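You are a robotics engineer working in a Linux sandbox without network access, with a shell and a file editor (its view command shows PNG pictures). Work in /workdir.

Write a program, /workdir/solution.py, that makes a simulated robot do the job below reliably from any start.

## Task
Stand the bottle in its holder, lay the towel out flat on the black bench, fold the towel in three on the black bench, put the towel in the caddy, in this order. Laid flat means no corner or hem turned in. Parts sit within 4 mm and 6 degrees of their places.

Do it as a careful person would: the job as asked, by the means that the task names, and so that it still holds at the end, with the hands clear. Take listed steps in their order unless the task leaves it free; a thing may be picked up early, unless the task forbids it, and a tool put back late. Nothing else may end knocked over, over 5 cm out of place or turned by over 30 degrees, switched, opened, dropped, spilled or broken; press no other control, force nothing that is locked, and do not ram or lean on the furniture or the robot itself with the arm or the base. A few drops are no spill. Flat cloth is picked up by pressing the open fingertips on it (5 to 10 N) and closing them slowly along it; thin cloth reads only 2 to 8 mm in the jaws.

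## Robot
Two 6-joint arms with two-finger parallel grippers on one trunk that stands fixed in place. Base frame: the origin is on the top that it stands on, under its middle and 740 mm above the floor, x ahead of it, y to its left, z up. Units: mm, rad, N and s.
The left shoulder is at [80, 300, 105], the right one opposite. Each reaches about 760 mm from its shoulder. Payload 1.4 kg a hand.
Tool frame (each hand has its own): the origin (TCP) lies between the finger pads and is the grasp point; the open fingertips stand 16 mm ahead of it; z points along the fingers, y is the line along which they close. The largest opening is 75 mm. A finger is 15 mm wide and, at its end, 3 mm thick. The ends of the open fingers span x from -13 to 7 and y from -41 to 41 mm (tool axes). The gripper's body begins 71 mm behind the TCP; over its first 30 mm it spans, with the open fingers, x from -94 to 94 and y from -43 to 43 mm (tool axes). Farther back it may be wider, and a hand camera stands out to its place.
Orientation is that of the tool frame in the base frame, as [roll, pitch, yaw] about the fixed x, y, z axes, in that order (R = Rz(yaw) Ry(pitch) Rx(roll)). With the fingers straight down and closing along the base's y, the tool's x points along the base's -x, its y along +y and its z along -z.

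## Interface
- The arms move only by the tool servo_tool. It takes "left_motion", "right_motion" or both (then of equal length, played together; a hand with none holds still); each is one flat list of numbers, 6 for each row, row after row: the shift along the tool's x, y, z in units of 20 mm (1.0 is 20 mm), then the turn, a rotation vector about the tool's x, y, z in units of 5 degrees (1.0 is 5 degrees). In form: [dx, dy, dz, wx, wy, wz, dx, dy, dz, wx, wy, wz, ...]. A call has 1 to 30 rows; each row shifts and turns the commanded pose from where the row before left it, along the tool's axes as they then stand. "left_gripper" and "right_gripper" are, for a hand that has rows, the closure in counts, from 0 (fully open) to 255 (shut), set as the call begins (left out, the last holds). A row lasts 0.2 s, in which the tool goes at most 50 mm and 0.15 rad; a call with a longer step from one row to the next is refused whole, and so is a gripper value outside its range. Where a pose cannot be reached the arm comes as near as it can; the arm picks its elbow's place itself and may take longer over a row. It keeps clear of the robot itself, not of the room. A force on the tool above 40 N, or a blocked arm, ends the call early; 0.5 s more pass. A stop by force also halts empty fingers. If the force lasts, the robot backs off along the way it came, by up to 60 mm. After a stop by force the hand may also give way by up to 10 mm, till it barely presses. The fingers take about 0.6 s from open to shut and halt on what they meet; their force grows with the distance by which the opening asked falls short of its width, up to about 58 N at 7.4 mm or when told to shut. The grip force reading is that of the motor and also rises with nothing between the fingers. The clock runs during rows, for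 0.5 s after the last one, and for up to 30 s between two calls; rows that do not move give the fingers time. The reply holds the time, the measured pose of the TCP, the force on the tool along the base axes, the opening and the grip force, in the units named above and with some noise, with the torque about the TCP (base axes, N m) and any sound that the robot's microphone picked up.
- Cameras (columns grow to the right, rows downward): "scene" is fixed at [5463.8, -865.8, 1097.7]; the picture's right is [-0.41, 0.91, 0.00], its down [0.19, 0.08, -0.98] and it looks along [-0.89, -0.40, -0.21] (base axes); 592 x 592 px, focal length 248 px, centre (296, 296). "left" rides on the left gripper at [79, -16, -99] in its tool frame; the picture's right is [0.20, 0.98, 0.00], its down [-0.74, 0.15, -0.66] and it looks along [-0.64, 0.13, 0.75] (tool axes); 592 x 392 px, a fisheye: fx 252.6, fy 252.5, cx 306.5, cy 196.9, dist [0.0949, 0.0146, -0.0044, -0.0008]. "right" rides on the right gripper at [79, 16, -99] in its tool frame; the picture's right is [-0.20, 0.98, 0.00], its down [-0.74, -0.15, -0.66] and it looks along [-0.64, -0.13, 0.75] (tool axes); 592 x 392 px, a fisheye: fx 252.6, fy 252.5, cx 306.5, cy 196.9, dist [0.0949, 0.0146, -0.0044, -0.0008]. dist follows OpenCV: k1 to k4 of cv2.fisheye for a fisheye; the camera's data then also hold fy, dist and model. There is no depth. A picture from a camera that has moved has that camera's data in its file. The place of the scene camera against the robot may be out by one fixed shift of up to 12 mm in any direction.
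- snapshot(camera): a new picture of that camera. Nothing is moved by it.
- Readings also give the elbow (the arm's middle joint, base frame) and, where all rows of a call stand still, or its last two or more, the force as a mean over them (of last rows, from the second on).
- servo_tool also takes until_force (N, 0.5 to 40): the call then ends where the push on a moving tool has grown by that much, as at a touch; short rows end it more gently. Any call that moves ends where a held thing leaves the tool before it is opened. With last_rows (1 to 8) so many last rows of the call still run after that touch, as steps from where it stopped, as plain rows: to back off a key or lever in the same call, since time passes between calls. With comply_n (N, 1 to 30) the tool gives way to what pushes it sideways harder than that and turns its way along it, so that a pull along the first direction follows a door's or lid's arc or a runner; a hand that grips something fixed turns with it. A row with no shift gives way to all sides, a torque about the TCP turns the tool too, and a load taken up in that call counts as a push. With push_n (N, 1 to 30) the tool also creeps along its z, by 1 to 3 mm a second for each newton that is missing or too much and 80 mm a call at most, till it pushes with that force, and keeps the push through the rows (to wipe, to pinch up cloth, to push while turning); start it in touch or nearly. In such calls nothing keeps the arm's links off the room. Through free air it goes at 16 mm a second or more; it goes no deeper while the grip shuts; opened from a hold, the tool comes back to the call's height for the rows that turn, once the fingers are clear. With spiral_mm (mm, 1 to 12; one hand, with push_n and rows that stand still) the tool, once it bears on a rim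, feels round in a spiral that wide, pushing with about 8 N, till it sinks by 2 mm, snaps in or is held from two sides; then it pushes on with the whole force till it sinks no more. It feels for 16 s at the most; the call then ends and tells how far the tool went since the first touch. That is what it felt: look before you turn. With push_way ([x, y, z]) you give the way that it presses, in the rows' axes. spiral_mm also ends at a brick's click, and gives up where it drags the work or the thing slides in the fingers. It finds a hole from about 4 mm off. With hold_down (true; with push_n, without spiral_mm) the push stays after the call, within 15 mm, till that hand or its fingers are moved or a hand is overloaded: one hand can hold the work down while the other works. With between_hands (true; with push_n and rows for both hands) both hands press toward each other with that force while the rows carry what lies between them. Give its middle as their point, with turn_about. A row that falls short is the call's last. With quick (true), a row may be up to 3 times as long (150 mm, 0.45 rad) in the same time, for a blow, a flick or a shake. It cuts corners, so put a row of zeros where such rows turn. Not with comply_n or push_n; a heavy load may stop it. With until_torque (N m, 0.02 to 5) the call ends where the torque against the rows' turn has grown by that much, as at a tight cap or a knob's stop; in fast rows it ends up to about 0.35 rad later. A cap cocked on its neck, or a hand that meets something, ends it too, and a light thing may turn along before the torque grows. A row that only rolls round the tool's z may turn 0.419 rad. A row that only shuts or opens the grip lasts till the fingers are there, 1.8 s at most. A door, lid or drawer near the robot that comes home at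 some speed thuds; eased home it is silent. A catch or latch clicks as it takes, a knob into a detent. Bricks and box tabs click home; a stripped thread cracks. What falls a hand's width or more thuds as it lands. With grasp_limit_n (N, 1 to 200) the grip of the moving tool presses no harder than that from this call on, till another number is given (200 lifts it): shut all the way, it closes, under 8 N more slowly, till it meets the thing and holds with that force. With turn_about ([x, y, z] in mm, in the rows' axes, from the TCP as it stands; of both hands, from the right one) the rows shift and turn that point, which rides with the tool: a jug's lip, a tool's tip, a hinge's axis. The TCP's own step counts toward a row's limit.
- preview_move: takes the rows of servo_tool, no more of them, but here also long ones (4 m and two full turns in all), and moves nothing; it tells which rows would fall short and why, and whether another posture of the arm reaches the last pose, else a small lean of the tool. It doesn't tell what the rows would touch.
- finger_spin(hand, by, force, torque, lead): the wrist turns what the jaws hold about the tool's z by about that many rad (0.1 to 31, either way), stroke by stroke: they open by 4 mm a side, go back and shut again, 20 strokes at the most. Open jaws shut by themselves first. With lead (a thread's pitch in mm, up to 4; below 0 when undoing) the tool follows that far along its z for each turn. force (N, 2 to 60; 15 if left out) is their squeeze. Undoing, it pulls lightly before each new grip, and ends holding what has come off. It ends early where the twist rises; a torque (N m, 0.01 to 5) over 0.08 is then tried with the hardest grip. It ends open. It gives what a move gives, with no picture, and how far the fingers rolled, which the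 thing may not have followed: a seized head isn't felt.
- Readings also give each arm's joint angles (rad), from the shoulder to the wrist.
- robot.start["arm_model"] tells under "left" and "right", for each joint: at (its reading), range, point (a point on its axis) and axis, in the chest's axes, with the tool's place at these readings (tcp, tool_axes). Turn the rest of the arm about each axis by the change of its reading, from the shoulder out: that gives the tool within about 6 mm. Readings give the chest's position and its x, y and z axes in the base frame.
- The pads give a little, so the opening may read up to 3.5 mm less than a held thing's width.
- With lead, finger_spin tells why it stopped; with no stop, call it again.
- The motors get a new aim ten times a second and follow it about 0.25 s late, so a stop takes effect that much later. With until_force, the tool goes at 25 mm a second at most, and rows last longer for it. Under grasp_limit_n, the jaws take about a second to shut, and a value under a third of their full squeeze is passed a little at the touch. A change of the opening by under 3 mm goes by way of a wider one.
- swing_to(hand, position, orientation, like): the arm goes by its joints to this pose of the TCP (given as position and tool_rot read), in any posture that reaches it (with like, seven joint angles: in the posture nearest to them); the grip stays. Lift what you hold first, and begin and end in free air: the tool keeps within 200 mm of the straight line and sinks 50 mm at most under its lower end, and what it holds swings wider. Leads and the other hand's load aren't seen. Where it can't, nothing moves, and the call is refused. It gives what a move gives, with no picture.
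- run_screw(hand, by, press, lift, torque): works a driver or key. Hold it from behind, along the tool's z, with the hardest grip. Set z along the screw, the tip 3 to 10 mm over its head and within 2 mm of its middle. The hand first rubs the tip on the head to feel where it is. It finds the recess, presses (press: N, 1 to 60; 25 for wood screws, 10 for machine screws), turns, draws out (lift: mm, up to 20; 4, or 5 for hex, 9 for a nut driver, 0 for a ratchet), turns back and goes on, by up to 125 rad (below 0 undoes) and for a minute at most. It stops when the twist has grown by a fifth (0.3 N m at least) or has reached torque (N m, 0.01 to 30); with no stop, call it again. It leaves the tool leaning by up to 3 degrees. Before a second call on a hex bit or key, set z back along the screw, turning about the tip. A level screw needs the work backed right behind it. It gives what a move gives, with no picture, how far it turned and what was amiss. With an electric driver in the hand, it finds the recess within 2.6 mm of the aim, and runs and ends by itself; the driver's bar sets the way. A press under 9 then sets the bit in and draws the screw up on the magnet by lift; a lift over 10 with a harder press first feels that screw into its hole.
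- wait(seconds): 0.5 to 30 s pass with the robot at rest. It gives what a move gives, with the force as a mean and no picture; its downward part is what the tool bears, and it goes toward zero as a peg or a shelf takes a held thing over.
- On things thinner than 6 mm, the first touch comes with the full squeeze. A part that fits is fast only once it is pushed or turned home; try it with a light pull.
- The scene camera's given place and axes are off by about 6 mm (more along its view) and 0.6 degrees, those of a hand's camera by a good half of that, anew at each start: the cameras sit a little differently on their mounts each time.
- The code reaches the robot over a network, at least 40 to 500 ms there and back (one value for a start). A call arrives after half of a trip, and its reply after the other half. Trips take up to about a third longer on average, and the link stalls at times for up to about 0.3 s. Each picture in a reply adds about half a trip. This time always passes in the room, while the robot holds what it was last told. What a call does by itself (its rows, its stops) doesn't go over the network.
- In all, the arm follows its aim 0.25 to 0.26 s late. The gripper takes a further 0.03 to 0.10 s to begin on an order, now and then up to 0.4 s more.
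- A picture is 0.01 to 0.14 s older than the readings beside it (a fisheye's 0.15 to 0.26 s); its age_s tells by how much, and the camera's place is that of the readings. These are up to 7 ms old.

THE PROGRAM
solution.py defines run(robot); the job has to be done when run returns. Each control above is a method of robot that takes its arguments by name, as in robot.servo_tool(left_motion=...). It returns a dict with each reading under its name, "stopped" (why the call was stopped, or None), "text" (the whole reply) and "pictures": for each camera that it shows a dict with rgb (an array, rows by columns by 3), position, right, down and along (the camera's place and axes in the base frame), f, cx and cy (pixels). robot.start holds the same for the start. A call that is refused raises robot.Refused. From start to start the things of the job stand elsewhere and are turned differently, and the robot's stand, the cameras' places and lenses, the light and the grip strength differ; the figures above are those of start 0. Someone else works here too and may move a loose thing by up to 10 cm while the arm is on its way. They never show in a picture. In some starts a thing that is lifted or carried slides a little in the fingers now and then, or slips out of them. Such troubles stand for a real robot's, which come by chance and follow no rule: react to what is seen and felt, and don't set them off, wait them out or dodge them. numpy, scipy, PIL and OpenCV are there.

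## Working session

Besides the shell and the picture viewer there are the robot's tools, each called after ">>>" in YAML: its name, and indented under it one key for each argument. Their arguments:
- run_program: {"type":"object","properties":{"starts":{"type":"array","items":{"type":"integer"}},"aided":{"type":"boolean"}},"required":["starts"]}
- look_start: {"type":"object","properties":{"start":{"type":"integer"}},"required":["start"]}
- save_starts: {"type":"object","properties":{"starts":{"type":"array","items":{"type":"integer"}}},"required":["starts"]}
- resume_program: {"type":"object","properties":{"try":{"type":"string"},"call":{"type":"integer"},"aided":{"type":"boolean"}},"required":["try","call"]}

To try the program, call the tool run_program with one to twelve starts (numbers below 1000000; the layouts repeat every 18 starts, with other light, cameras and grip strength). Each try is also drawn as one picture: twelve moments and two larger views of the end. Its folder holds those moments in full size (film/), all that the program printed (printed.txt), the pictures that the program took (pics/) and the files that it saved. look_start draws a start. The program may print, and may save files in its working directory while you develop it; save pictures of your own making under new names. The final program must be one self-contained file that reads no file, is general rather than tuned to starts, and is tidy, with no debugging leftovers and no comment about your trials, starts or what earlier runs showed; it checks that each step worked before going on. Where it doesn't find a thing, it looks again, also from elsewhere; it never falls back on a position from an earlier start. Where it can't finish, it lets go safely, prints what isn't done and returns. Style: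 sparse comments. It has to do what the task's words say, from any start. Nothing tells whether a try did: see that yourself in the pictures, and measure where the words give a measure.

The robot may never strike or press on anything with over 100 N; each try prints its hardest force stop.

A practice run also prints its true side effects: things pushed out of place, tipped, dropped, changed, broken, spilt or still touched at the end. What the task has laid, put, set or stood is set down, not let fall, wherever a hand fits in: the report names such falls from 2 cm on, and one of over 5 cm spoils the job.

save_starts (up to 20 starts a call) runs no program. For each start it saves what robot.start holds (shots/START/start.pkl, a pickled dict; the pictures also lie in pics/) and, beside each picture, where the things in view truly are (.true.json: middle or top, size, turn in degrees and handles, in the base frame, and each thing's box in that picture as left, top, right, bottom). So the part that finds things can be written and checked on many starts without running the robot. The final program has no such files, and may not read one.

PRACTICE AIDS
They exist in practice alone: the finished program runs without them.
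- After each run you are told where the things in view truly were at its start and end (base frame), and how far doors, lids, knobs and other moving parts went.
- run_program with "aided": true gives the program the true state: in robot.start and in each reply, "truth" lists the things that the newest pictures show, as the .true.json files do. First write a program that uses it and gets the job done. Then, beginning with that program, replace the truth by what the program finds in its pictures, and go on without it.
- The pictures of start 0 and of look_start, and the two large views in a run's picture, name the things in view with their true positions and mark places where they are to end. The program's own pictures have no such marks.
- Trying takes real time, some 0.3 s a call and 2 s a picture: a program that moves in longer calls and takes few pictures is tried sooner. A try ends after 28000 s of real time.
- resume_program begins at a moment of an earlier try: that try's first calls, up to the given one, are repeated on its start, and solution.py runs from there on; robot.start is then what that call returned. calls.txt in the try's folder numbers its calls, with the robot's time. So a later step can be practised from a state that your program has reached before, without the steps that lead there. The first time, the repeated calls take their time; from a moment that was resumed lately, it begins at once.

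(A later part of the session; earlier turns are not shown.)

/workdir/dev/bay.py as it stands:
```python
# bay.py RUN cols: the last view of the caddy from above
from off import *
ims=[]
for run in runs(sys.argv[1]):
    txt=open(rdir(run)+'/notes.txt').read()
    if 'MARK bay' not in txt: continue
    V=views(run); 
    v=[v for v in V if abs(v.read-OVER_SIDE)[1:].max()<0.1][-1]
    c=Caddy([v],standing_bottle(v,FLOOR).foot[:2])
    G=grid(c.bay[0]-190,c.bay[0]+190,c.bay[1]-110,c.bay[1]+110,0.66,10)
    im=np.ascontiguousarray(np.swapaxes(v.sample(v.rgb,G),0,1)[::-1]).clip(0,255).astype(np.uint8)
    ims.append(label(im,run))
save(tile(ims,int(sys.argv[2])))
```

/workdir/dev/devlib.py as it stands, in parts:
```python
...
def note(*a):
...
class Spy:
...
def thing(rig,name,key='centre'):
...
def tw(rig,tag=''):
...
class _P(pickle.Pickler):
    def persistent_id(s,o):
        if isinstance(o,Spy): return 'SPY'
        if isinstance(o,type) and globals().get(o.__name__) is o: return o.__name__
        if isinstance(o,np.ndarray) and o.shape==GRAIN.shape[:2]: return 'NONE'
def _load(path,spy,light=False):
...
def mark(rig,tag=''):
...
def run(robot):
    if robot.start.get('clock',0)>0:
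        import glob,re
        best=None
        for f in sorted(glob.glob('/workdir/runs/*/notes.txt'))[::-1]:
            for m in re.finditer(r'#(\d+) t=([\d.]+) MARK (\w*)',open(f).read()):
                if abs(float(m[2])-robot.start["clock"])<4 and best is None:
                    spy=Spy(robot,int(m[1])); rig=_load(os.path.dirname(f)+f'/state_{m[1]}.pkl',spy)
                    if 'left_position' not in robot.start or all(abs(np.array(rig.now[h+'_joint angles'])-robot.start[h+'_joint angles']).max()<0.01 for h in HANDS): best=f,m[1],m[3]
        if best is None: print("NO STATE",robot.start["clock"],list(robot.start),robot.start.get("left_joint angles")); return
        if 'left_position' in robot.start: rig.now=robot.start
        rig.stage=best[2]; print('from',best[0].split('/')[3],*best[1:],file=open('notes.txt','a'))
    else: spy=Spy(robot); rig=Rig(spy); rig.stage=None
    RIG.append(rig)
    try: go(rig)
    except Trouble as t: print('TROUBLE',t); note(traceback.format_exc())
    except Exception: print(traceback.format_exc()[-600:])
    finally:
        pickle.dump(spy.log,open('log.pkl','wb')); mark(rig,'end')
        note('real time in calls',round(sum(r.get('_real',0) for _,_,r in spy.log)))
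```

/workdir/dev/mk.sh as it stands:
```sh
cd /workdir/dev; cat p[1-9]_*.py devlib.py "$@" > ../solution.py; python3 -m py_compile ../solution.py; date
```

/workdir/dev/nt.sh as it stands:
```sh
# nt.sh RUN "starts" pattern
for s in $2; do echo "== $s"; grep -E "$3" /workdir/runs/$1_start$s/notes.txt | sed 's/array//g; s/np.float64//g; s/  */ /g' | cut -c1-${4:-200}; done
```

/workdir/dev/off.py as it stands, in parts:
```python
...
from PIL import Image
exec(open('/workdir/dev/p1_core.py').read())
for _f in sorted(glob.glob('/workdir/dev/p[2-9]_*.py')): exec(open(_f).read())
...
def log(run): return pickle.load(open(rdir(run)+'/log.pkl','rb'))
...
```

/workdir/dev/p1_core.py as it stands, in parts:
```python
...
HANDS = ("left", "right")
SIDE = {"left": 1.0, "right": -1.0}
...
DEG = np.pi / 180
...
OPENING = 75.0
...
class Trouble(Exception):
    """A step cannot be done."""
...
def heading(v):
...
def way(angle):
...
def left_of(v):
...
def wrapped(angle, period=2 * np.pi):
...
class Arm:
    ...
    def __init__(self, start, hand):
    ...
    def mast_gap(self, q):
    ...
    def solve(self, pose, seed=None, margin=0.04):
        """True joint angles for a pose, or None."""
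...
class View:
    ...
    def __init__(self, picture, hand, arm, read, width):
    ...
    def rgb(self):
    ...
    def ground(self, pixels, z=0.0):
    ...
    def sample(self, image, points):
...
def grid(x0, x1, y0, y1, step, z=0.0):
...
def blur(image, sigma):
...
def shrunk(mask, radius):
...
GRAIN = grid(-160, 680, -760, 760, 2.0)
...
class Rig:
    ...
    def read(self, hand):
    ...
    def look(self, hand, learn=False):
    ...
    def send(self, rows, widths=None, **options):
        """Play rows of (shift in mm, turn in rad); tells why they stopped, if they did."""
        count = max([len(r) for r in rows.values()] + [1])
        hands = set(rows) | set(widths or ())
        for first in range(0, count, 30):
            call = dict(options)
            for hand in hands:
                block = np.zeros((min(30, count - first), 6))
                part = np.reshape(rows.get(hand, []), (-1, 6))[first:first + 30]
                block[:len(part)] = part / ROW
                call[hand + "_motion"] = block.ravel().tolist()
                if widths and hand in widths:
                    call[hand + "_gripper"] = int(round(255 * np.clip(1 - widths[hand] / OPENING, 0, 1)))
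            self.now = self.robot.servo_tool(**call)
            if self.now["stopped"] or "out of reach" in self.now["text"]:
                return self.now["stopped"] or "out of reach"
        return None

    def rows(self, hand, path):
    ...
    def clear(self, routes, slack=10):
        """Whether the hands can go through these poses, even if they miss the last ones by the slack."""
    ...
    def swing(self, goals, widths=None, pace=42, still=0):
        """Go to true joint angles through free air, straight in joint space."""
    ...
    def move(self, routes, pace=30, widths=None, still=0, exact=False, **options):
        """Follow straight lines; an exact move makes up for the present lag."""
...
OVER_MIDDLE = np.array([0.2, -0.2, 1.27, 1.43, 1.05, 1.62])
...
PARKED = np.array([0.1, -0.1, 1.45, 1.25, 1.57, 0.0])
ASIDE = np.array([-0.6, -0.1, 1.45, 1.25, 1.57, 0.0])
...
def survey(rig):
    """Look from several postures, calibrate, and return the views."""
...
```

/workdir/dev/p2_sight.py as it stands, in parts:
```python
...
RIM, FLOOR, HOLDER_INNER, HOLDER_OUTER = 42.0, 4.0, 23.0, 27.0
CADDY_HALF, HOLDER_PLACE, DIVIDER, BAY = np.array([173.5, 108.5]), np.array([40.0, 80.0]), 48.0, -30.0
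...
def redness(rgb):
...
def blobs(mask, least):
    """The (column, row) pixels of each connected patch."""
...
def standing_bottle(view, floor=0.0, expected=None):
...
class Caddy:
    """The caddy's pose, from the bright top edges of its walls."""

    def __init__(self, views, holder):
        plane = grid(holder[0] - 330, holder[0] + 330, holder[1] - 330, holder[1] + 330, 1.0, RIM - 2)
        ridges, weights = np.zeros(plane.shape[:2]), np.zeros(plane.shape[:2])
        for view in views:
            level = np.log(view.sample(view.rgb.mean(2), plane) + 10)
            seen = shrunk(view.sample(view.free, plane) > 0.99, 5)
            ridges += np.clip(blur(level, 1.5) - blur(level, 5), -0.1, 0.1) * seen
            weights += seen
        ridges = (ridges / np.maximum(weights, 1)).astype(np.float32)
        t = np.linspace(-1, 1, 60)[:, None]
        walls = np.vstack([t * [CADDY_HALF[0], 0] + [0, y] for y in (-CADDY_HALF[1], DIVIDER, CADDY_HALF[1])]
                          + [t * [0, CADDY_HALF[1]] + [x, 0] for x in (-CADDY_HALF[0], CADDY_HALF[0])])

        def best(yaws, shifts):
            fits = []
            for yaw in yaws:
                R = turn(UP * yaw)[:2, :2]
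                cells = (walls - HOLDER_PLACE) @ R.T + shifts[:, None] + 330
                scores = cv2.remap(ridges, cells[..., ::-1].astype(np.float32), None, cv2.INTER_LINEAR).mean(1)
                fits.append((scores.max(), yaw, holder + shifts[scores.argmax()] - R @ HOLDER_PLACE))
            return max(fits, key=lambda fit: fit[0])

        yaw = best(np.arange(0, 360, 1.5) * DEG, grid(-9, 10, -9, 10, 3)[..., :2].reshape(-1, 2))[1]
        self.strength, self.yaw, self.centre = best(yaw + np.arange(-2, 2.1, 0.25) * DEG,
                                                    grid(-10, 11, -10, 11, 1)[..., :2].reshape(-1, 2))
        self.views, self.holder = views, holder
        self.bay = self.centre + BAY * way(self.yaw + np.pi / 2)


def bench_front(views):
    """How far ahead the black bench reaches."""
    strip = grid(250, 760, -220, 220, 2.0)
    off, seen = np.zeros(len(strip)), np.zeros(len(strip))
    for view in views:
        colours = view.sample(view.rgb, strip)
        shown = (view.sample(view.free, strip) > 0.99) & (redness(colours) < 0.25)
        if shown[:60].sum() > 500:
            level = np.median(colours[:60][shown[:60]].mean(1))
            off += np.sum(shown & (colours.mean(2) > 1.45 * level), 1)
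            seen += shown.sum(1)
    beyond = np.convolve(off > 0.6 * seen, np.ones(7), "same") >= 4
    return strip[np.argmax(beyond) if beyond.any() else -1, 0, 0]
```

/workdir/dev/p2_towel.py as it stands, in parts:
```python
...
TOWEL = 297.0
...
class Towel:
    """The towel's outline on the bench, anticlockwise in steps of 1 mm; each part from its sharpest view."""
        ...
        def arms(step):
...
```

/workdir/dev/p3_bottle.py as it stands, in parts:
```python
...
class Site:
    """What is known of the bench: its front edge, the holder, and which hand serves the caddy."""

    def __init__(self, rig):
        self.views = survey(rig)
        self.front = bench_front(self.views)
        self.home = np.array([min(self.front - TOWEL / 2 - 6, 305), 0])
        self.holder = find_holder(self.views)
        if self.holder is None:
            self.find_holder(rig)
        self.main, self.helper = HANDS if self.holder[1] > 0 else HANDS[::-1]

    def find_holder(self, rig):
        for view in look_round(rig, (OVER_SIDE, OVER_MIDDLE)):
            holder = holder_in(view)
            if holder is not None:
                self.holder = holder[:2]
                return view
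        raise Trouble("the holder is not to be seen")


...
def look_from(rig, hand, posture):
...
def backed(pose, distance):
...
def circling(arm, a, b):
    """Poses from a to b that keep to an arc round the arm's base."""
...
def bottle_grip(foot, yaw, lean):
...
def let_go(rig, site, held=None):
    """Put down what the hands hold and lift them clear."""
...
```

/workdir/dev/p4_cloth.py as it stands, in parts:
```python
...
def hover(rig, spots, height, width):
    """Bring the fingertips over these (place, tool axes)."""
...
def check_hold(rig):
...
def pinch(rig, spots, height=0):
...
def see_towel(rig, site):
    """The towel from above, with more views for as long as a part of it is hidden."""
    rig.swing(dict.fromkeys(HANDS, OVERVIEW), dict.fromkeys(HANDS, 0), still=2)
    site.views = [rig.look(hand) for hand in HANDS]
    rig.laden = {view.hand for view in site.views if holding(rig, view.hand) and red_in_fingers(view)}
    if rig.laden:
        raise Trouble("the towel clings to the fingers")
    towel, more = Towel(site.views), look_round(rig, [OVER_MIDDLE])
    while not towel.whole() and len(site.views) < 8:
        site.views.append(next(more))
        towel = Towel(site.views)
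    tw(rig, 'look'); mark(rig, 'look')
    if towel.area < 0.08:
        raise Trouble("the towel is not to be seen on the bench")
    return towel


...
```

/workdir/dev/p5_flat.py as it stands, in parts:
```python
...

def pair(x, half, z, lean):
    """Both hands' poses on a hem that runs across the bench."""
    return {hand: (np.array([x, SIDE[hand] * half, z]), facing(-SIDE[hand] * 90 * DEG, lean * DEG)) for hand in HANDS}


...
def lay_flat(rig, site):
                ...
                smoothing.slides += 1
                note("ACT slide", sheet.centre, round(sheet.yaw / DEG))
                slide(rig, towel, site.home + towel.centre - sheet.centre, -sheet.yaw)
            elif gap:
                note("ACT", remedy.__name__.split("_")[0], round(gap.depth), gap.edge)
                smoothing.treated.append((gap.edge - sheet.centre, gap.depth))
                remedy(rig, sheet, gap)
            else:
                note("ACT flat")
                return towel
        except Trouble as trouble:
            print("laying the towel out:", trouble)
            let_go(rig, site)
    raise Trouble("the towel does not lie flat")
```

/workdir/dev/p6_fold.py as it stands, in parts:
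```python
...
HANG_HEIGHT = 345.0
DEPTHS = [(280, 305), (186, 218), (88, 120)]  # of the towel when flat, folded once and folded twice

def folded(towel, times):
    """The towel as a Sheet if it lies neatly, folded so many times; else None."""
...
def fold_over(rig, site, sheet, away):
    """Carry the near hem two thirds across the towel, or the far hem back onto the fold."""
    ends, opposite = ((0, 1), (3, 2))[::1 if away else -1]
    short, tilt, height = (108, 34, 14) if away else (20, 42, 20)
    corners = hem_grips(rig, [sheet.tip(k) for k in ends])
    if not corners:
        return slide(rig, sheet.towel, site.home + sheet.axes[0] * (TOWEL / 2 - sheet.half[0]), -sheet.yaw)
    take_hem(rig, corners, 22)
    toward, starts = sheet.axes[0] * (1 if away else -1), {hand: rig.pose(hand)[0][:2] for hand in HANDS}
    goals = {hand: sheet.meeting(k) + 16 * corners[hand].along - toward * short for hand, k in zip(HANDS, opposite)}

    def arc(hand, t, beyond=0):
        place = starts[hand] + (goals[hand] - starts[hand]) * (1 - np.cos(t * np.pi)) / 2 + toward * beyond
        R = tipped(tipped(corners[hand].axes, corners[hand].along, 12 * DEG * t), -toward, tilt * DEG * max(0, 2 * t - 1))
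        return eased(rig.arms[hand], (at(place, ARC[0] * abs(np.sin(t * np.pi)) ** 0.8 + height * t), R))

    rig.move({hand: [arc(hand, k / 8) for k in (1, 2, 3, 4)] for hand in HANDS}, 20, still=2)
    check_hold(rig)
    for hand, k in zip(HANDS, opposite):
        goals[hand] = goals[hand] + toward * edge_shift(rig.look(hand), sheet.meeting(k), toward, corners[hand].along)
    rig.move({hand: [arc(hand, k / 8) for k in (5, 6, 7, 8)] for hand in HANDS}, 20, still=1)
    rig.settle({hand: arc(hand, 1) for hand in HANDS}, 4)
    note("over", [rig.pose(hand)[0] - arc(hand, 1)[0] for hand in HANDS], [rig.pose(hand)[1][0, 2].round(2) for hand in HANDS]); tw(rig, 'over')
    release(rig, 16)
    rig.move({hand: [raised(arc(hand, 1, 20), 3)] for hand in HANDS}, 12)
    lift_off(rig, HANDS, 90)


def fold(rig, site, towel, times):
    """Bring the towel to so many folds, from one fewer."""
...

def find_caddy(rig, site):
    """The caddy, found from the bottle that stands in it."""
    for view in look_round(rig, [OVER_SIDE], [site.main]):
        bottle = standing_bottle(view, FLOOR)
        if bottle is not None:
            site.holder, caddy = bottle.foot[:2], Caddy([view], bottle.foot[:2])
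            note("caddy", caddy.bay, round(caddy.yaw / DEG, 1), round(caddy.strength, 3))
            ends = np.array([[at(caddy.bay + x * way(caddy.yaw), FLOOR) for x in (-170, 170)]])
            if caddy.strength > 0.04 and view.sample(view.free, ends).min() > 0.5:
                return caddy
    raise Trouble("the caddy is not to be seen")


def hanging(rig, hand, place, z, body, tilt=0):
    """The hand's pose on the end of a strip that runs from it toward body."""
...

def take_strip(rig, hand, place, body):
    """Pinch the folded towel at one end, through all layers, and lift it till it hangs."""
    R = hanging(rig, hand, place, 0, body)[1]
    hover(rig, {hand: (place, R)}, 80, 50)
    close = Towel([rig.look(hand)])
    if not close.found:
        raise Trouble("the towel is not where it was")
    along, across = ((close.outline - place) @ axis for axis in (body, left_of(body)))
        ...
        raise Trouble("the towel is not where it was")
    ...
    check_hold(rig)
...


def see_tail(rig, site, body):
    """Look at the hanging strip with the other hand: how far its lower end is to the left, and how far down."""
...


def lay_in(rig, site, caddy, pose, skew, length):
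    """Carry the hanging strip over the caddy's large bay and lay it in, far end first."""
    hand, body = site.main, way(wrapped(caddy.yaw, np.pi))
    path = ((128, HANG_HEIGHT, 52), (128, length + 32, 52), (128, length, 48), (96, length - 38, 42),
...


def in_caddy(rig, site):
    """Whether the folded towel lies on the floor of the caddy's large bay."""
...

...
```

View /workdir/pics/m.png

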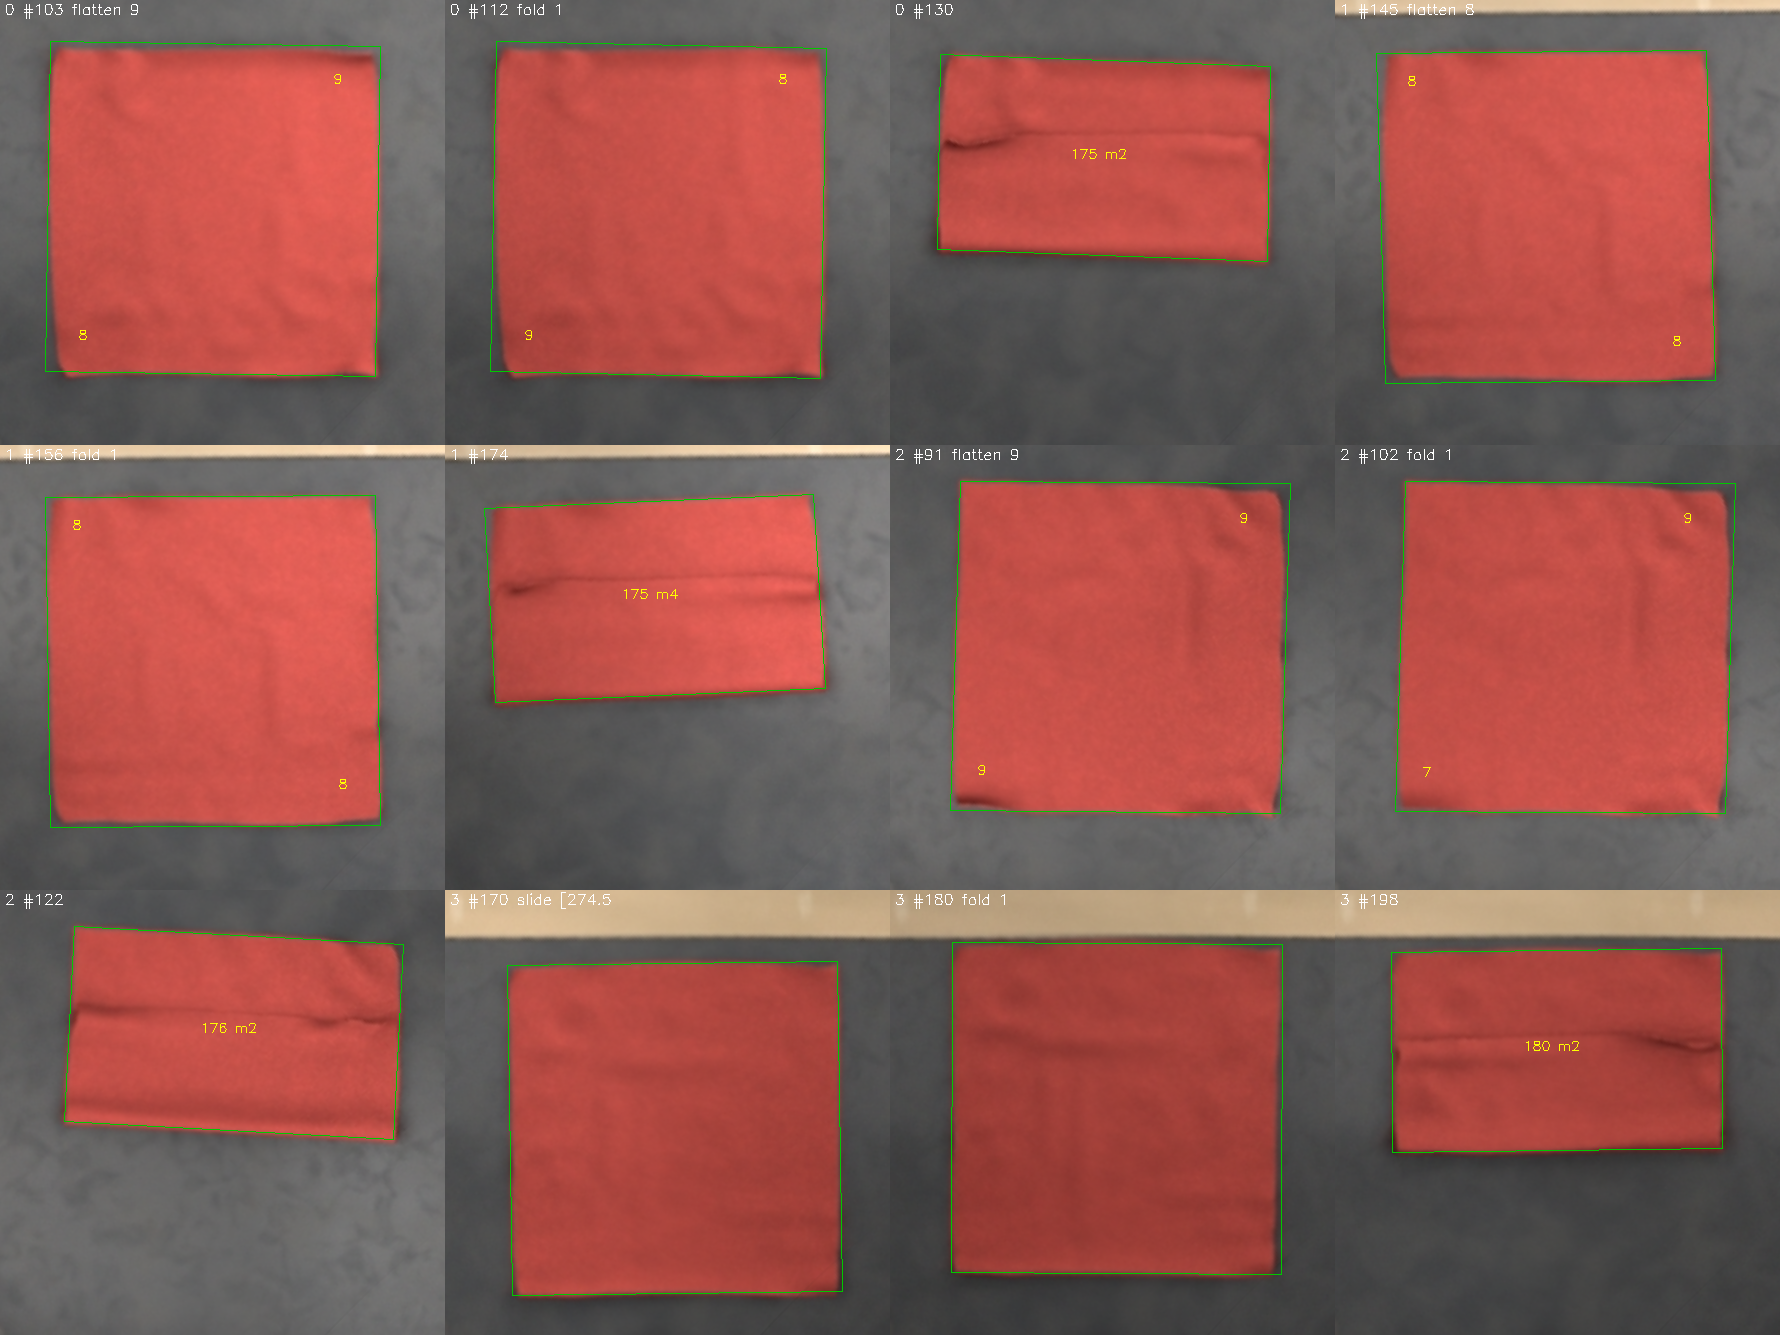

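```bash
cd /workdir/dev; ls ../runs/049_start1 | head -20; f=$(ls ../runs/049_start1/*.py ../runs/049*/solution.py 2>/dev/null | head -1); echo $f; [ -n "$f" ] && grep -n -A28 "^def fold_over" $f; sh nt.sh 049 "1 2 4 5 6 7 8 10 12" "folded 1|folded 2|over TOWEL" 160;  sh nt.sh 050 "5 6 9 10 11 13 14" "ARC|folded 1|over TOWEL" 160
```

```text
calls.txt
film
film.png
log.pkl
notes.txt
pics
printed.txt
solution.py
state_111.pkl
state_135.pkl
state_146.pkl
state_155.pkl
state_166.pkl
state_184.pkl
state_205.pkl
state_226.pkl
state_227.pkl
state_23.pkl
state_89.pkl
state_92.pkl
../runs/049_start0/solution.py
1663:def fold_over(rig, site, sheet, away):
1664-    """Carry the near hem two thirds across the towel, or the far hem back onto the fold."""
1665-    ends, opposite = ((0, 1), (3, 2))[::1 if away else -1]
1666-    short, tilt, height = (146, 34, 10) if away else (42, 42, 14)
1667-    corners = hem_grips(rig, [sheet.tip(k) for k in ends])
1668-    if not corners:
1669-        return slide(rig, sheet.towel, site.home + sheet.axes[0] * (TOWEL / 2 - sheet.half[0]), -sheet.yaw)
1670-    take_hem(rig, corners, 22)
1671-    toward, starts = sheet.axes[0] * (1 if away else -1), {hand: rig.pose(hand)[0][:2] for hand in HANDS}
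1672-    goals = {hand: sheet.meeting(k) + 16 * corners[hand].along - toward * short for hand, k in zip(HANDS, opposite)}
1673-
1674-    def arc(hand, t, beyond=0):
1675-        place = starts[hand] + (goals[hand] - starts[hand]) * (1 - np.cos(t * np.pi)) / 2 + toward * beyond
1676-        R = tipped(tipped(corners[hand].axes, corners[hand].along, 12 * DEG * t), -toward, tilt * DEG * max(0, 2 * t - 1))
1677-        return eased(rig.arms[hand], (at(place, 65 * abs(np.sin(t * np.pi)) ** 0.8 + height * t), R))
1678-
1679-    rig.move({hand: [arc(hand, k / 8) for k in (1, 2, 3, 4)] for hand in HANDS}, 20, still=2)
1680-    check_hold(rig)
1681-    for hand, k in zip(HANDS, opposite):
1682-        goals[hand] = goals[hand] + toward * edge_shift(rig.look(hand), sheet.meeting(k), toward, corners[hand].along)
1683-    rig.move({hand: [arc(hand, k / 8) for k in (5, 6, 7, 8)] for hand in HANDS}, 20, still=1)
1684-    rig.settle({hand: arc(hand, 1) for hand in HANDS}, 4)
1685-    note("over", [rig.pose(hand)[0] - arc(hand, 1)[0] for hand in HANDS], [rig.pose(hand)[1][0, 2].round(2) for hand in HANDS]); tw(rig, 'over')
1686-    release(rig, 16)
1687-    rig.move({hand: [raised(arc(hand, 1, 48), 3)] for hand in HANDS}, 12)
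1688-    lift_off(rig, HANDS, 90)
1689-
1690-
1691-def fold(rig, site, towel, times):
== 1
#178 t=308.0 over TOWEL [[306, -146, 16], [306, 141, 19], [433, 161, 1], [446, -123, 12]] open 0.67 top 29.0
#184 t=324.1 folded 1 196 5.2
#184 t=324.1 folded 1 196 5.2
#198 t=347.4 over TOWEL [[383, -141, 1], [336, 135, 5], [281, 143, 12], [333, -139, 23]] open 0.35 top 23.0
#205 t=364.8 folded 2 96 7.5
#205 t=364.8 folded 2 96 7.5
== 2
#203 t=374.6 over TOWEL [[291, 150, 16], [306, -143, 16], [445, -146, 1], [428, 145, 1]] open 0.66 top 26.0
#209 t=386.1 folded 1 190 3.7
#209 t=386.1 folded 1 190 3.7
#222 t=407.2 over TOWEL [[316, 151, 2], [309, -137, 13], [333, -150, 9], [331, 141, 12]] open 0.33 top 27.0
#229 t=420.9 folded 2 92 3.1
#229 t=420.9 folded 2 92 3.1
== 4
#217 t=411.7 over TOWEL [[306, -149, 16], [299, 140, 21], [440, 147, 9], [424, -147, 15]] open 0.64 top 26.0
#223 t=424.6 folded 1 189 2.9
#223 t=424.6 folded 1 189 2.9
#237 t=453.3 over TOWEL [[316, -147, 6], [317, 133, 15], [328, 150, 20], [307, -137, 19]] open 0.32 top 29.0
#244 t=467.3 folded 2 91 3.1
#244 t=467.3 folded 2 91 3.1
== 5
#196 t=399.2 over TOWEL [[436, 141, 6], [427, -151, 11], [299, -148, 25], [302, 128, 19]] open 0.65 top 30.0
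#202 t=416.0 folded 1 191 5.4
#202 t=416.0 folded 1 191 5.4
#215 t=440.8 over TOWEL [[289, 127, 11], [311, -157, 26], [366, -155, 3], [323, 120, 10]] open 0.33 top 26.0
#222 t=454.2 folded 2 95 6.0
#222 t=454.2 folded 2 95 6.0
== 6
#180 t=345.4 over TOWEL [[427, -160, 1], [423, 130, 1], [274, 139, 2], [282, -150, 10]] open 0.69 top 21.0
#186 t=362.1 folded 1 203 7.3
#186 t=362.1 folded 1 203 7.3
#199 t=386.6 over TOWEL [[284, -149, 10], [295, 130, 18], [338, 142, 17], [315, -152, 17]] open 0.35 top 31.0
#206 t=404.7 folded 2 100 3.6
#206 t=404.7 folded 2 100 3.6
== 7
#163 t=325.7 over TOWEL [[413, -153, 1], [409, 138, 1], [268, 142, 4], [274, -150, 6]] open 0.65 top 22.0
#169 t=342.4 folded 1 187 4.5
#169 t=342.4 folded 1 187 4.5
#181 t=364.9 over TOWEL [[303, -149, 8], [296, 131, 12], [337, 145, 18], [345, -146, 15]] open 0.33 top 30.0
#188 t=378.3 folded 2 97 5.9
#188 t=378.3 folded 2 97 5.9
== 8
#156 t=301.9 over TOWEL [[303, -140, 15], [293, 153, 11], [445, 149, 1], [431, -140, 12]] open 0.66 top 25.0
#162 t=318.8 folded 1 189 5.0
#162 t=318.8 folded 1 189 5.0
#177 t=346.7 over TOWEL [[332, -141, 3], [348, 149, 18], [319, 154, 10], [282, -131, 23]] open 0.32 top 29.0
#184 t=360.4 folded 2 92 4.8
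#184 t=360.4 folded 2 92 4.8
== 10
#138 t=293.0 over TOWEL [[295, -138, 16], [292, 154, 19], [427, 165, 7], [430, -126, 5]] open 0.65 top 23.0
#144 t=305.8 folded 1 188 5.6
#144 t=305.8 folded 1 188 5.6
#156 t=330.9 over TOWEL [[335, -142, 8], [278, 143, 14], [286, 166, 23], [320, -123, 18]] open 0.35 top 26.0
#163 t=344.7 folded 2 99 5.3
#163 t=344.7 folded 2 99 5.3
== 12
#195 t=356.2 over TOWEL [[431, -161, 1], [436, 136, 1], [299, 141, 14], [287, -141, 6]] open 0.65 top 24.0
#201 t=372.1 folded 1 189 4.3
#201 t=372.1 folded 1 189 4.3
#213 t=392.6 over TOWEL [[332, -159, 7], [275, 107, 28], [335, 132, 6], [372, -140, 17]] open 0.36 top 28.0
#220 t=406.4 folded 2 103 5.1
#220 t=406.4 folded 2 103 5.1
== 5
#0 t=0.0 ARC [62]
#109 t=230.6 over TOWEL [[445, 160, 4], [445, -129, 9], [346, -135, 16], [344, 143, 26]] open 0.61 top 30.0
#115 t=246.7 folded 1 176 None
== 6
#0 t=0.0 ARC [48]
#142 t=280.5 over TOWEL [[431, -148, 1], [414, 142, 1], [302, 143, 3], [331, -148, 10]] open 0.61 top 25.0
#148 t=296.5 folded 1 177 None
== 9
#0 t=0.0 ARC [62]
#147 t=299.4 over TOWEL [[338, -138, 23], [331, 157, 7], [433, 158, 3], [434, -137, 6]] open 0.61 top 28.0
#153 t=316.4 folded 1 176 None
== 10
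#0 t=0.0 ARC [62]
#154 t=338.7 over TOWEL [[339, -134, 20], [329, 148, 28], [417, 166, 11], [429, -127, 14]] open 0.61 top 30.0
#160 t=351.0 folded 1 175 None
== 11
#0 t=0.0 ARC [62]
#245 t=453.8 over TOWEL [[337, 147, 24], [429, 162, 9], [456, -130, 1], [350, -139, 13]] open 0.58 top 42.0
#252 t=466.2 folded 1 170 None
== 13
#0 t=0.0 ARC [62]
#180 t=397.6 over TOWEL [[338, 140, 19], [436, 130, 7], [425, -164, 1], [328, -152, 21]] open 0.6 top 28.0
#186 t=414.3 folded 1 177 None
== 14
#0 t=0.0 ARC [62]
#315 t=628.6 over TOWEL [[328, 156, 9], [425, 153, 16], [438, -134, 1], [331, -132, 9]] open 0.6 top 24.0
#321 t=645.1 folded 1 176 None
```

```bash
cd /workdir/runs; cat 0[345]*/printed.txt 2>/dev/null | cut -c1-110 | sed -E 's/row [0-9]+/row N/' | sort | uniq -c | sort -rn | head -40; for d in 04[4-9]_* 050_*; do n=$(grep -c ' grip ' $d/notes.txt); [ "$n" -gt 1 ] && echo "$d $(grep -E ' grip | seen ' $d/notes.txt | sed -E 's/#[0-9]+ t=[0-9.]+ //; s/  */ /g' | tr '\n' '|' | cut -c1-330)"; done
```

```text
    120 letting go: a move was stopped (out of reach)
     31 laying the towel out: a move was stopped (out of reach)
     13 TROUBLE the towel is not neatly folded
     13 TROUBLE the towel does not lie flat
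     12 seen []
      9 bottle: the bottle is out of reach
      9 bottle: a move was stopped (out of reach)
      8 bottle: a move was stopped (stopped in row N (left hand): the held thing left the tool; the commanded pose is 
      6 towel: a move was stopped (out of reach)
      6 bottle: a move was stopped (stopped in row N (right hand): the held thing left the tool; the commanded pose is
      6 TROUBLE the towel's corner is not where it was
      6 PREVIEW every row is in reach
      5 chose left 30 0
      5 TROUBLE the towel slipped out of the fingers
      5 TROUBLE a move was stopped (out of reach)
      4 laying the towel out: an edge of the towel is out of reach
      3 TROUBLE the towel is not to be seen on the bench
      2 seen [] [426.6  60.3]
      2 seen [] [142.6 -25.1]
      2 seen [] [ 50.2 -84.9]
      2 seen [] [ 221.7 -207.3]
      2 seen [] [  74.4 -135.2]
      2 seen [] [  20.9 -135.2]
      2 bottle: the bottle is not seen in the fingers
      2 Traceback (most recent call last):
      2 TROUBLE the bottle is not in its holder
      2 TROUBLE DEV not in caddy
      2 <run_path>.Trouble: the bottle is not in its holder
      2   File "solution.py", line 993, in stand_bottle
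      2   File "solution.py", line 1067, in go
      2   File "solution.py", line 1060, in run
      2     ~~~~~~~~~~~~^^^^^^^^^^
      2     try: go(rig)
      2     stand_bottle(rig,site)
      2     raise Trouble("the bottle is not in its holder")
      2          ~~^^^^^
      2 
      1 towel: the towel's corner is not where it was
      1 towel: the towel slipped out of the fingers
      1 towel: the fingers did not pick up the towel
044_start1 grip right [53.8 30. ] [ 77.6 -136. 0. ]|seen [239.5 119.7] [293. 614.3]|grip left [-45.1 30. ] [239.5 119.7 0. ]|seen [289.4 607.3] [290.1 608.9]|
044_start14 grip right [37.3 30. ] [ 123.1 -148.2 0. ]|seen [ 249.4 -121. ] [310.7 708.5]|grip left [-65.8 30. ] [ 249.4 -121. 0. ]|seen [310.5 703.8] [309.5 703.9]|
044_start16 grip right [80.7 30. ] [ 40.6 -107.5 0. ]|seen [ 271.5 -159.7] [287.5 716.5]|grip left [-65.3 30. ] [ 271.5 -159.7 0. ]|seen [287. 709.5] [287.7 711.6]|
044_start3 grip right [39.2 30. ] [ 117.5 -148.9 0. ]|seen [ 283.9 -178. ] [275. 663.4]|grip left [-64.9 30. ] [ 283.9 -178. 0. ]|seen [268.2 658.8] [267.9 662.5]|
044_start6 grip right [117.9 30. ] [ 67.3 -98.7 0. ]|seen [231. -17.1] [379.4 558.5]|grip left [-61.7 30. ] [231. -17.1 0. ]|seen [375.2 557.5] [377.7 560.8]|
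044_start7 grip right [106.9 30. ] [ 52.6 -85.5 0. ]|seen [ 284.3 -179.4] [250.2 662.2]|grip left [-64.9 30. ] [ 284.3 -179.4 0. ]|seen [253.1 656. ] [251.6 657.2]|
044_start8 grip right [72.1 30. ] [ 24.7 -135.7 0. ]|seen [ 231.9 -109.2] [315.3 708.3]|grip left [-67.2 30. ] [ 231.9 -109.2 0. ]|seen [316. 701.2] [314.3 701.7]|
049_start1 grip right [53.8 30. ] [ 77.6 -136. 0. ]|seen [240.3 118.9] [293.8 614.1]|grip left [-45.1 30. ] [240.3 118.9 0. ]|grip left [-43. 30.] [243.4 129.1 0. ]|seen [290. 605.6] [290.6 609.3]|
049_start12 grip right [131.2 30. ] [ 76.4 -56.7 0. ]|seen [ 282.8 -179.6] [292.2 719.9]|grip left [-65.1 30. ] [ 282.8 -179.6 0. ]|seen [291.9 711.8] [290.7 714.3]|
049_start3 grip right [39.2 30. ] [ 117.4 -149.2 0. ]|seen [ 283.3 -177.5] [273.9 663.6]|grip left [-64.9 30. ] [ 283.3 -177.5 0. ]|seen [268.4 659.6] [268.9 662.2]|
049_start6 grip right [118.1 30. ] [ 66.7 -99. 0. ]|grip right [123.2 30. ] [111.6 -53.4 0. ]|seen [231. -6.5] [378.5 558.9]|grip left [-60.8 30. ] [231. -6.5 0. ]|seen [373.7 557.4] [375.1 560.7]|
049_start7 grip right [106.9 30. ] [ 52.8 -85.4 0. ]|grip left [-121.9 30. ] [152. -96.2 0. ]|seen [250.4 653.1] [250.6 656.1]|
049_start8 grip right [72. 30.] [ 25.1 -135.9 0. ]|seen [ 233. -108.1] [315.3 707.9]|grip left [-67. 30.] [ 233. -108.1 0. ]|seen [315.1 699.9] [315.7 701. ]|
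049_start9 grip right [41.1 30. ] [ 114.4 -141. 0. ]|seen [221. 98.9] [296. 608.5]|grip left [-51.3 30. ] [221. 98.9 0. ]|seen [295.3 601.8] [295.4 604.8]|
050_start1 grip right [53.9 30. ] [ 77.5 -136.1 0. ]|seen [241.1 119.4] [293.5 614.4]|grip left [-44.9 30. ] [241.1 119.4 0. ]|seen [290.2 607.1] [290.6 609.6]|
050_start11 grip right [130.1 30. ] [ 27.8 -118.9 0. ]|seen [ 240.3 -120.7] [282.5 714.3]|grip left [-66.8 30. ] [ 240.3 -120.7 0. ]|grip left [-65.9 30. ] [ 244.2 -111.2 0. ]|grip left [-65.8 30. ] [ 246.4 -115.1 0. ]|seen [282.6 710.6] [281.1 711.2]|
050_start14 grip right [37.3 30. ] [ 123.1 -148.4 0. ]|grip right [38.2 30. ] [ 120.6 -147.8 0. ]|seen [ 239.7 -120. ] [311.3 709.9]|grip left [-66.8 30. ] [ 239.7 -120. 0. ]|grip left [-66.8 30. ] [ 240. -119.7 0. ]|seen [310.8 704.6] [309.8 703.9]|
050_start3 grip right [39.4 30. ] [ 117.3 -148.3 0. ]|seen [ 283. -178.] [272.7 664. ]|grip left [-65. 30.] [ 283. -178. 0.]|seen [268.5 657.3] [269.6 659.9]|
050_start6 grip right [133. 30.] [ 67. -99.3 0. ]|grip right [133.4 30. ] [ 65.7 -96.7 0. ]|seen [232.6 -8.2] [378.7 557.5]|grip left [-60.7 30. ] [232.6 -8.2 0. ]|seen [375. 558.4] [376.6 559.9]|
050_start9 grip right [41.2 30. ] [ 114.4 -140.9 0. ]|seen [220.4 98.5] [296.7 609.5]|grip left [-51.5 30. ] [220.4 98.5 0. ]|seen [294.1 602.8] [294.7 605.2]|
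```

```bash
cd /workdir/dev; cat > p7_run.py <<'EOF'


# ---------------------------------------------------------------- the job

STEPS = [("stand the bottle in its holder", stand_bottle), ("lay the towel out flat", lay_flat),
         ("fold the towel in three", fold_in_three), ("put the towel in the caddy", stow)]
SETBACKS = 4


def do_job(rig, site=None, done=0):
    for _ in range(SETBACKS):
        try:
            site = site or Site(rig)
            for _, step in STEPS[done:]:
                step(rig, site)
                done += 1
            break
        except Exception as trouble:
            print(f"could not {STEPS[done][0]}: {trouble}")
            note(traceback.format_exc())
            let_go(rig, site)
            done = min(done, 1)  # after any setback with the towel, it is laid out anew
    with suppress(Trouble):
        rig.swing(dict.fromkeys(HANDS, PARKED), dict.fromkeys(HANDS, OPENING))
    print("not done: " + ", ".join(name for name, _ in STEPS[done:]) if STEPS[done:] else "all done")
EOF
python3 - <<'EOF'
import re
p='p6_fold.py'; s=open(p).read()
s=s.replace("DEPTHS = [(280, 305), (186, 218), (88, 120)]","DEPTHS = [(280, 305), (180, 214), (85, 116)]")
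s=s.replace("(108, 34, 14) if away else (20, 42, 20)","(140, 34, 14) if away else (40, 42, 20)").replace("ARC[0] * abs","55 * abs")
a=s.index("def fold(rig"); b=s.index("def find_caddy")
s=s[:a]+'''def fold(rig, site, times):
    """Bring the towel to so many folds, from one fewer."""
    for _ in range(4):
        sheet = folded(site.towel, times - 1)
        if not sheet:
            break
        try:
            note("ACT fold", times)
            fold_over(rig, site, sheet, times == 1)
        except Trouble as trouble:
            print("folding:", trouble)
            let_go(rig, site)
        if folded(see_towel(rig, site), times):
            return
    raise Trouble("the towel is not neatly folded")


def fold_in_three(rig, site):
    fold(rig, site, 1)
    fold(rig, site, 2)


'''+s[b:]
a=s.index("def take_strip"); b=s.index("def see_tail")
s=s[:a]+'''def lift_strip(rig, hand, place, body, floor=0):
    """Pinch the folded towel at one end, through all layers, and lift it till it hangs."""
    pinch(rig, {hand: (place, hanging(rig, hand, place, 0, body)[1])}, floor + 3)
    route = [hanging(rig, hand, place + body * ahead, z, body, tilt)
             for ahead, z, tilt in ((0, 30, 0), (35, 120, 20), (85, 240, 42), (115, HANG_HEIGHT, 52))]
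    rig.move({hand: route}, 24, still=2)
    check_hold(rig)
    return route[-1]


def take_strip(rig, hand, strip):
    """Take the folded towel from the bench. Gives the hand's pose and the way that the strip ran."""
    body = -SIDE[hand] * strip.axes[1]
    place = strip.centre - body * (TOWEL / 2 - 12)
    hover(rig, {hand: (place, hanging(rig, hand, place, 0, body)[1])}, 80, 50)
    close = Towel([rig.look(hand)])
    if not close.found:
        raise Trouble("the towel is not where it was")
    along, across = ((close.outline - place) @ axis for axis in (body, left_of(body)))
    end, sides = along[(abs(across) < 25) & (along < 60)], across[(along > 5) & (along < 45)]
    note("end", len(end) and np.median(end), len(sides) and (sides.min(), sides.max()))
    if not (len(end) and len(sides)) or abs(np.median(end) + 12) > 12 or abs(sides.min() + sides.max()) > 24:
        raise Trouble("the towel is not where it was")
    place = place + body * (np.median(end) + 12) + left_of(body) * (sides.min() + sides.max()) / 2
    return lift_strip(rig, hand, place, body), body


def take_back(rig, site, caddy, cloth):
    """Take a badly laid towel out of the caddy by its near end, and hang it over the bench."""
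    hand, inside = site.main, cloth[(abs(cloth) < [165, 70]).all(1)]
    end = inside[inside[:, 0] < np.percentile(inside[:, 0], 0.5) + 24].mean(0) if len(inside) else np.zeros(2)
    if end[0] > -50:
        raise Trouble("the towel cannot be pinched in the caddy")
    place = caddy.bay + np.clip(end, [-132, -35], [0, 35]) @ caddy.axes
    hover(rig, {hand: (place, hanging(rig, hand, place, 0, caddy.axes[0])[1])}, 150, 50)
    pose, body = lift_strip(rig, hand, place, caddy.axes[0], FLOOR), np.array([0, -SIDE[hand]])
    over_bench = hanging(rig, hand, site.home + [35, 0] - body * 20, HANG_HEIGHT, body, 52)
    rig.move({hand: circling(rig.arms[hand], pose, over_bench)}, 24, still=2)
    return over_bench, body


'''+s[b:]
s=s.replace("def lay_in(rig, site, caddy, pose, skew, length):","def lay_in(rig, site, caddy, pose, skew, length):")
s=s.replace("hand, body = site.main, way(wrapped(caddy.yaw, np.pi))","hand, body = site.main, caddy.axes[0]")
s=s.replace("caddy.bay + x * way(caddy.yaw)","caddy.bay + x * caddy.axes[0]")
a=s.index("def in_caddy")
s=s[:a]+'''def cloth_at(caddy):
    """Points of the towel in and round the caddy's large bay, along and across it."""
    view = caddy.view
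    red = np.vstack(blobs((redness(blur(view.rgb, 0.7)) > 0.36) & view.free, 200) + [np.zeros((0, 2))])
    points = (view.ground(red, FLOOR + 8)[:, :2] - caddy.bay) @ caddy.axes.T
    return points[(abs(points) < [260, 150]).all(1)]


def fills_bay(cloth):
    """Whether these points are those of a folded towel that lies within the bay's walls."""
    low, high = np.percentile(cloth, [0.2, 99.8], 0)
    note("bay", low, high)
    return (np.maximum(-low, high) < [176, 82]).all() and (high - low > [255, 70]).all() and high[1] - low[1] < 135


def stow(rig, site):
    """Put the folded towel into the caddy."""
    for tries in range(5):
        caddy = find_caddy(rig, site)
        cloth = cloth_at(caddy)
        there = len(cloth) > 500
        tw(rig, 'look'); mark(rig, 'bay' if there else 'caddy')
        if there and fills_bay(cloth):
            return
        strip = not there and folded(see_towel(rig, site) if tries else site.towel, 2)
        if tries == 4 or not (there or strip):
            break
        try:
            note("ACT stow" if strip else "ACT back")
            pose, body = take_strip(rig, site.main, strip) if strip else take_back(rig, site, caddy, cloth)
            tw(rig, 'lifted')
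            lay_in(rig, site, caddy, pose, *see_tail(rig, site, body))
        except Trouble as trouble:
            print("stowing:", trouble)
            let_go(rig, site)
    raise Trouble("the towel does not lie folded in the caddy")
'''
s=s.replace("Caddy([view], bottle.foot[:2])","Caddy(view, bottle.foot[:2])")
open(p,'w').write(s)

p='p2_sight.py'; s=open(p).read()
a=s.index("    def __init__(self, views, holder):"); b=s.index("        t = np.linspace(-1, 1, 60)")
s=s[:a]+'''    def __init__(self, view, holder):
        plane = grid(holder[0] - 330, holder[0] + 330, holder[1] - 330, holder[1] + 330, 1.0, RIM - 2)
        level = np.log(view.sample(view.rgb.mean(2), plane) + 10)
        ridges = np.clip(blur(level, 1.5) - blur(level, 5), -0.1, 0.1) * shrunk(view.sample(view.free, plane) > 0.99, 5)
'''+s[b:]
a=s.index("        self.strength, self.yaw, self.centre = best("); b=s.index("def bench_front")
s=s[:a]+'''        self.strength, yaw, centre = best(yaw + np.arange(-2, 2.1, 0.25) * DEG,
                                          grid(-10, 11, -10, 11, 1)[..., :2].reshape(-1, 2))
        self.view, self.holder, self.bay = view, holder, centre + BAY * way(yaw + np.pi / 2)
        self.axes = np.array([way(wrapped(yaw, np.pi) + k * np.pi / 2) for k in (0, 1)])  # along the bay, and across


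'''+s[b:]
open(p,'w').write(s)
p='p6_fold.py'; s=open(p).read()
s=s.replace('round(caddy.yaw / DEG, 1)','round(heading(caddy.axes[0]) / DEG, 1)'); open(p,'w').write(s)

p='p4_cloth.py'; s=open(p).read()
s=s.replace('''        raise Trouble("the towel is not to be seen on the bench")
    return towel''','''        raise Trouble("the towel is not to be seen on the bench")
    site.towel = towel
    return towel''')
open(p,'w').write(s)
p='p5_flat.py'; s=open(p).read()
s=s.replace('''                note("ACT flat")
                return towel''','''                note("ACT flat")
                return''').replace("def pair(x,","ROUNDS = 24\n\n\ndef pair(x,")
open(p,'w').write(s)
p='p3_bottle.py'; s=open(p).read()
s=s.replace('''        self.views = survey(rig)
''','''        self.views, self.towel = survey(rig), None
''').replace('"""What is known of the bench: its front edge, the holder, and which hand serves the caddy."""','"""What is known of the bench: its front edge, the holder, the towel, and which hand serves the caddy."""')
open(p,'w').write(s)
p='p1_core.py'; s=open(p).read()
s=s.replace('''            self.now = self.robot.servo_tool(**call)
''','''            try:
                self.now = self.robot.servo_tool(**call)
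            except self.robot.Refused as refusal:
                return f"refused: {refusal}"
''')
open(p,'w').write(s)
p='devlib.py'; s=open(p).read()
s=s.replace("        if isinstance(o,np.ndarray) and o.shape==GRAIN.shape[:2]: return 'NONE'","        if isinstance(o,np.ndarray) and o.shape==GRAIN.shape[:2] or isinstance(o,Towel): return 'NONE'")
open(p,'w').write(s)
p='bay.py'; s=open(p).read(); s=s.replace("Caddy([v],","Caddy(v,"); open(p,'w').write(s)
EOF
cat > t8.py <<'EOF'
def go(rig):
    done=0
    if rig.stage is None:
        rig.site=Site(rig); mark(rig,'surveyed')
    site=rig.site
    if rig.stage in ('look','caddy','bay'):
        site.towel=Towel(site.views); done=1
        if rig.stage!='look' or folded(site.towel,2): done=3
        elif folded(site.towel,1): fold(rig,site,2); done=3
    do_job(rig,site,done)
    note("ACT DONE")
EOF
cat > t10.py <<'EOF'
def go(rig):
    site=rig.site
    rig.swing({'left':ASIDE,'right':PARKED})
    v=look_from(rig,'right',OVER_MIDDLE); b=standing_bottle(v); print('bottle',b and b.foot, thing(rig,'bottle') and thing(rig,'bottle').get('centre'))
    rig.swing({'right':PARKED})
    for foot in [b.foot if b else np.array([22,-75,0.]), np.array([72.,0,0]), np.array([52.,-52,0]), np.array([0.,-73,0])]:
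      arm=rig.arms['right']
      print('foot',foot)
      for lean in (20,30,45,60):
        out=''
        for swerve in range(-60,61,20):
            pose=bottle_grip(foot,heading(foot[:2]-arm.base)+swerve*DEG,lean*DEG)
            q=arm.solve(pose)
            if q is None: out+='   .   '; continue
            route=[backed(pose,100),pose]
            out+=f' {arm.mast_gap(q):3.0f}'+(':'+('Y' if rig.clear({'right':route},6) else 'y' if rig.clear({'right':route},0) else 'n') if arm.mast_gap(q)>0 else '  ')+' '
        print(lean,out)
EOF
grep -n "MARK" ../runs/044_start11/notes.txt; tail -3 ../runs/044_start11/calls.txt; cat ../runs/044_start11/printed.txt | head; sh mk.sh t10.py
```

```text
1:#23 t=39.4 MARK surveyed
15:#196 t=429.3 MARK end
194 425.7 s servo_tool
195 427.5 s servo_tool
196 429.3 s servo_tool
bottle: a move was stopped (stopped in row 1 (right hand): the held thing left the tool; the commanded pose is now the measured one)
bottle: the bottle is out of reach
bottle: the bottle is out of reach
bottle: the bottle is out of reach
bottle: the bottle is out of reach
bottle: the bottle is out of reach
bottle: the bottle is out of reach
bottle: the bottle is out of reach
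bottle: the bottle is out of reach
bottle: the bottle is out of reach
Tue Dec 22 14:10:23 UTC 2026
```

>>> resume_program:
  try: "044_start11"
  call: 196
  aided: true

```text
start 11: the program crashed; ended at 429 s after 0 calls; force stops 0; side effects: care bottle is still touched; picture: runs/051_start11/film.png
truly, at the start (base frame, mm): towel middle [300.0, 84.0, 14.0], its own corners [[340.0, 62.0, 1.0], [380.0, 117.0, 1.0], [195.0, 112.0, 1.0], [205.0, -46.0, 1.0]], 36% lying open; black bench top [125.0, 300.0, 0.0], turned 90.0 degrees; caddy top [265.0, 600.0, 4.0], turned 90.0 degrees; caddy middle [265.0, 630.0, 21.0], turned 90.0 degrees
truly, at the end (base frame, mm): towel middle [300.0, 84.0, 14.0], its own corners [[340.0, 62.0, 1.0], [380.0, 117.0, 1.0], [195.0, 112.0, 1.0], [205.0, -46.0, 1.0]], 36% lying open; black bench top [125.0, 300.0, 0.0], turned 90.0 degrees; caddy top [265.0, 600.0, 4.0], turned 90.0 degrees; caddy middle [265.0, 630.0, 21.0], turned 90.0 degrees
Traceback (most recent call last):
  File "solution.py", line 1931, in run
    spy=Spy(robot,int(m[1])); rig=_load(os.path.dirname(f)+f'/state_{m[1]}.pkl',spy)
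                                  ~~~~~^^^^^^^^^^^^^^^^^^^^^^^^^^^^^^^^^^^^^^^^^^^^^
  File "solution.py", line 1908, in _load
    rig=U(open(path,'rb')).load()
          ~~~~^^^^^^^^^^^
FileNotFoundError: [Errno 2] No such file or directory: '/workdir/runs/044_start11/state_196.pkl'
```

```bash
cd /workdir; ls runs/044_start11 runs/050_start11 | head -60; df -h /workdir | tail -1; du -sh runs; grep MARK runs/050_start11/notes.txt | head -3
```

```text
runs/044_start11:
calls.txt
film.png
notes.txt
printed.txt
solution.py
state_23.pkl

runs/050_start11:
calls.txt
film
film.png
log.pkl
notes.txt
pics
printed.txt
solution.py
state_109.pkl
state_112.pkl
state_131.pkl
state_141.pkl
state_152.pkl
state_164.pkl
state_176.pkl
state_186.pkl
state_195.pkl
state_204.pkl
state_224.pkl
state_23.pkl
state_233.pkl
state_252.pkl
/dev/vda        252G   11G   71G  13% /
8.9G	runs
#23 t=39.6 MARK surveyed
#109 t=172.8 MARK bottle
#112 t=177.1 MARK look
```

```bash
cd /workdir/dev; python3 - <<'EOF'
p='devlib.py'; s=open(p).read()
s=s.replace("    if robot.start.get('clock',0)>0:\n","""    if 'STATE' in globals():
        spy=Spy(robot,1000); rig=_load(STATE,spy); rig.stage='any'; rig.now=spy.wait(seconds=0.5) if 0 else robot.wait(seconds=0.5); rig.sent={h:rig.read(h) for h in HANDS}; rig.adrift=set(HANDS)
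    elif robot.start.get('clock',0)>0:
""")
open(p,'w').write(s)
EOF
sed -i '1i STATE="/workdir/runs/044_start11/state_23.pkl"' t10.py; sh mk.sh t10.py
```

```text
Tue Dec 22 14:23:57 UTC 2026
```

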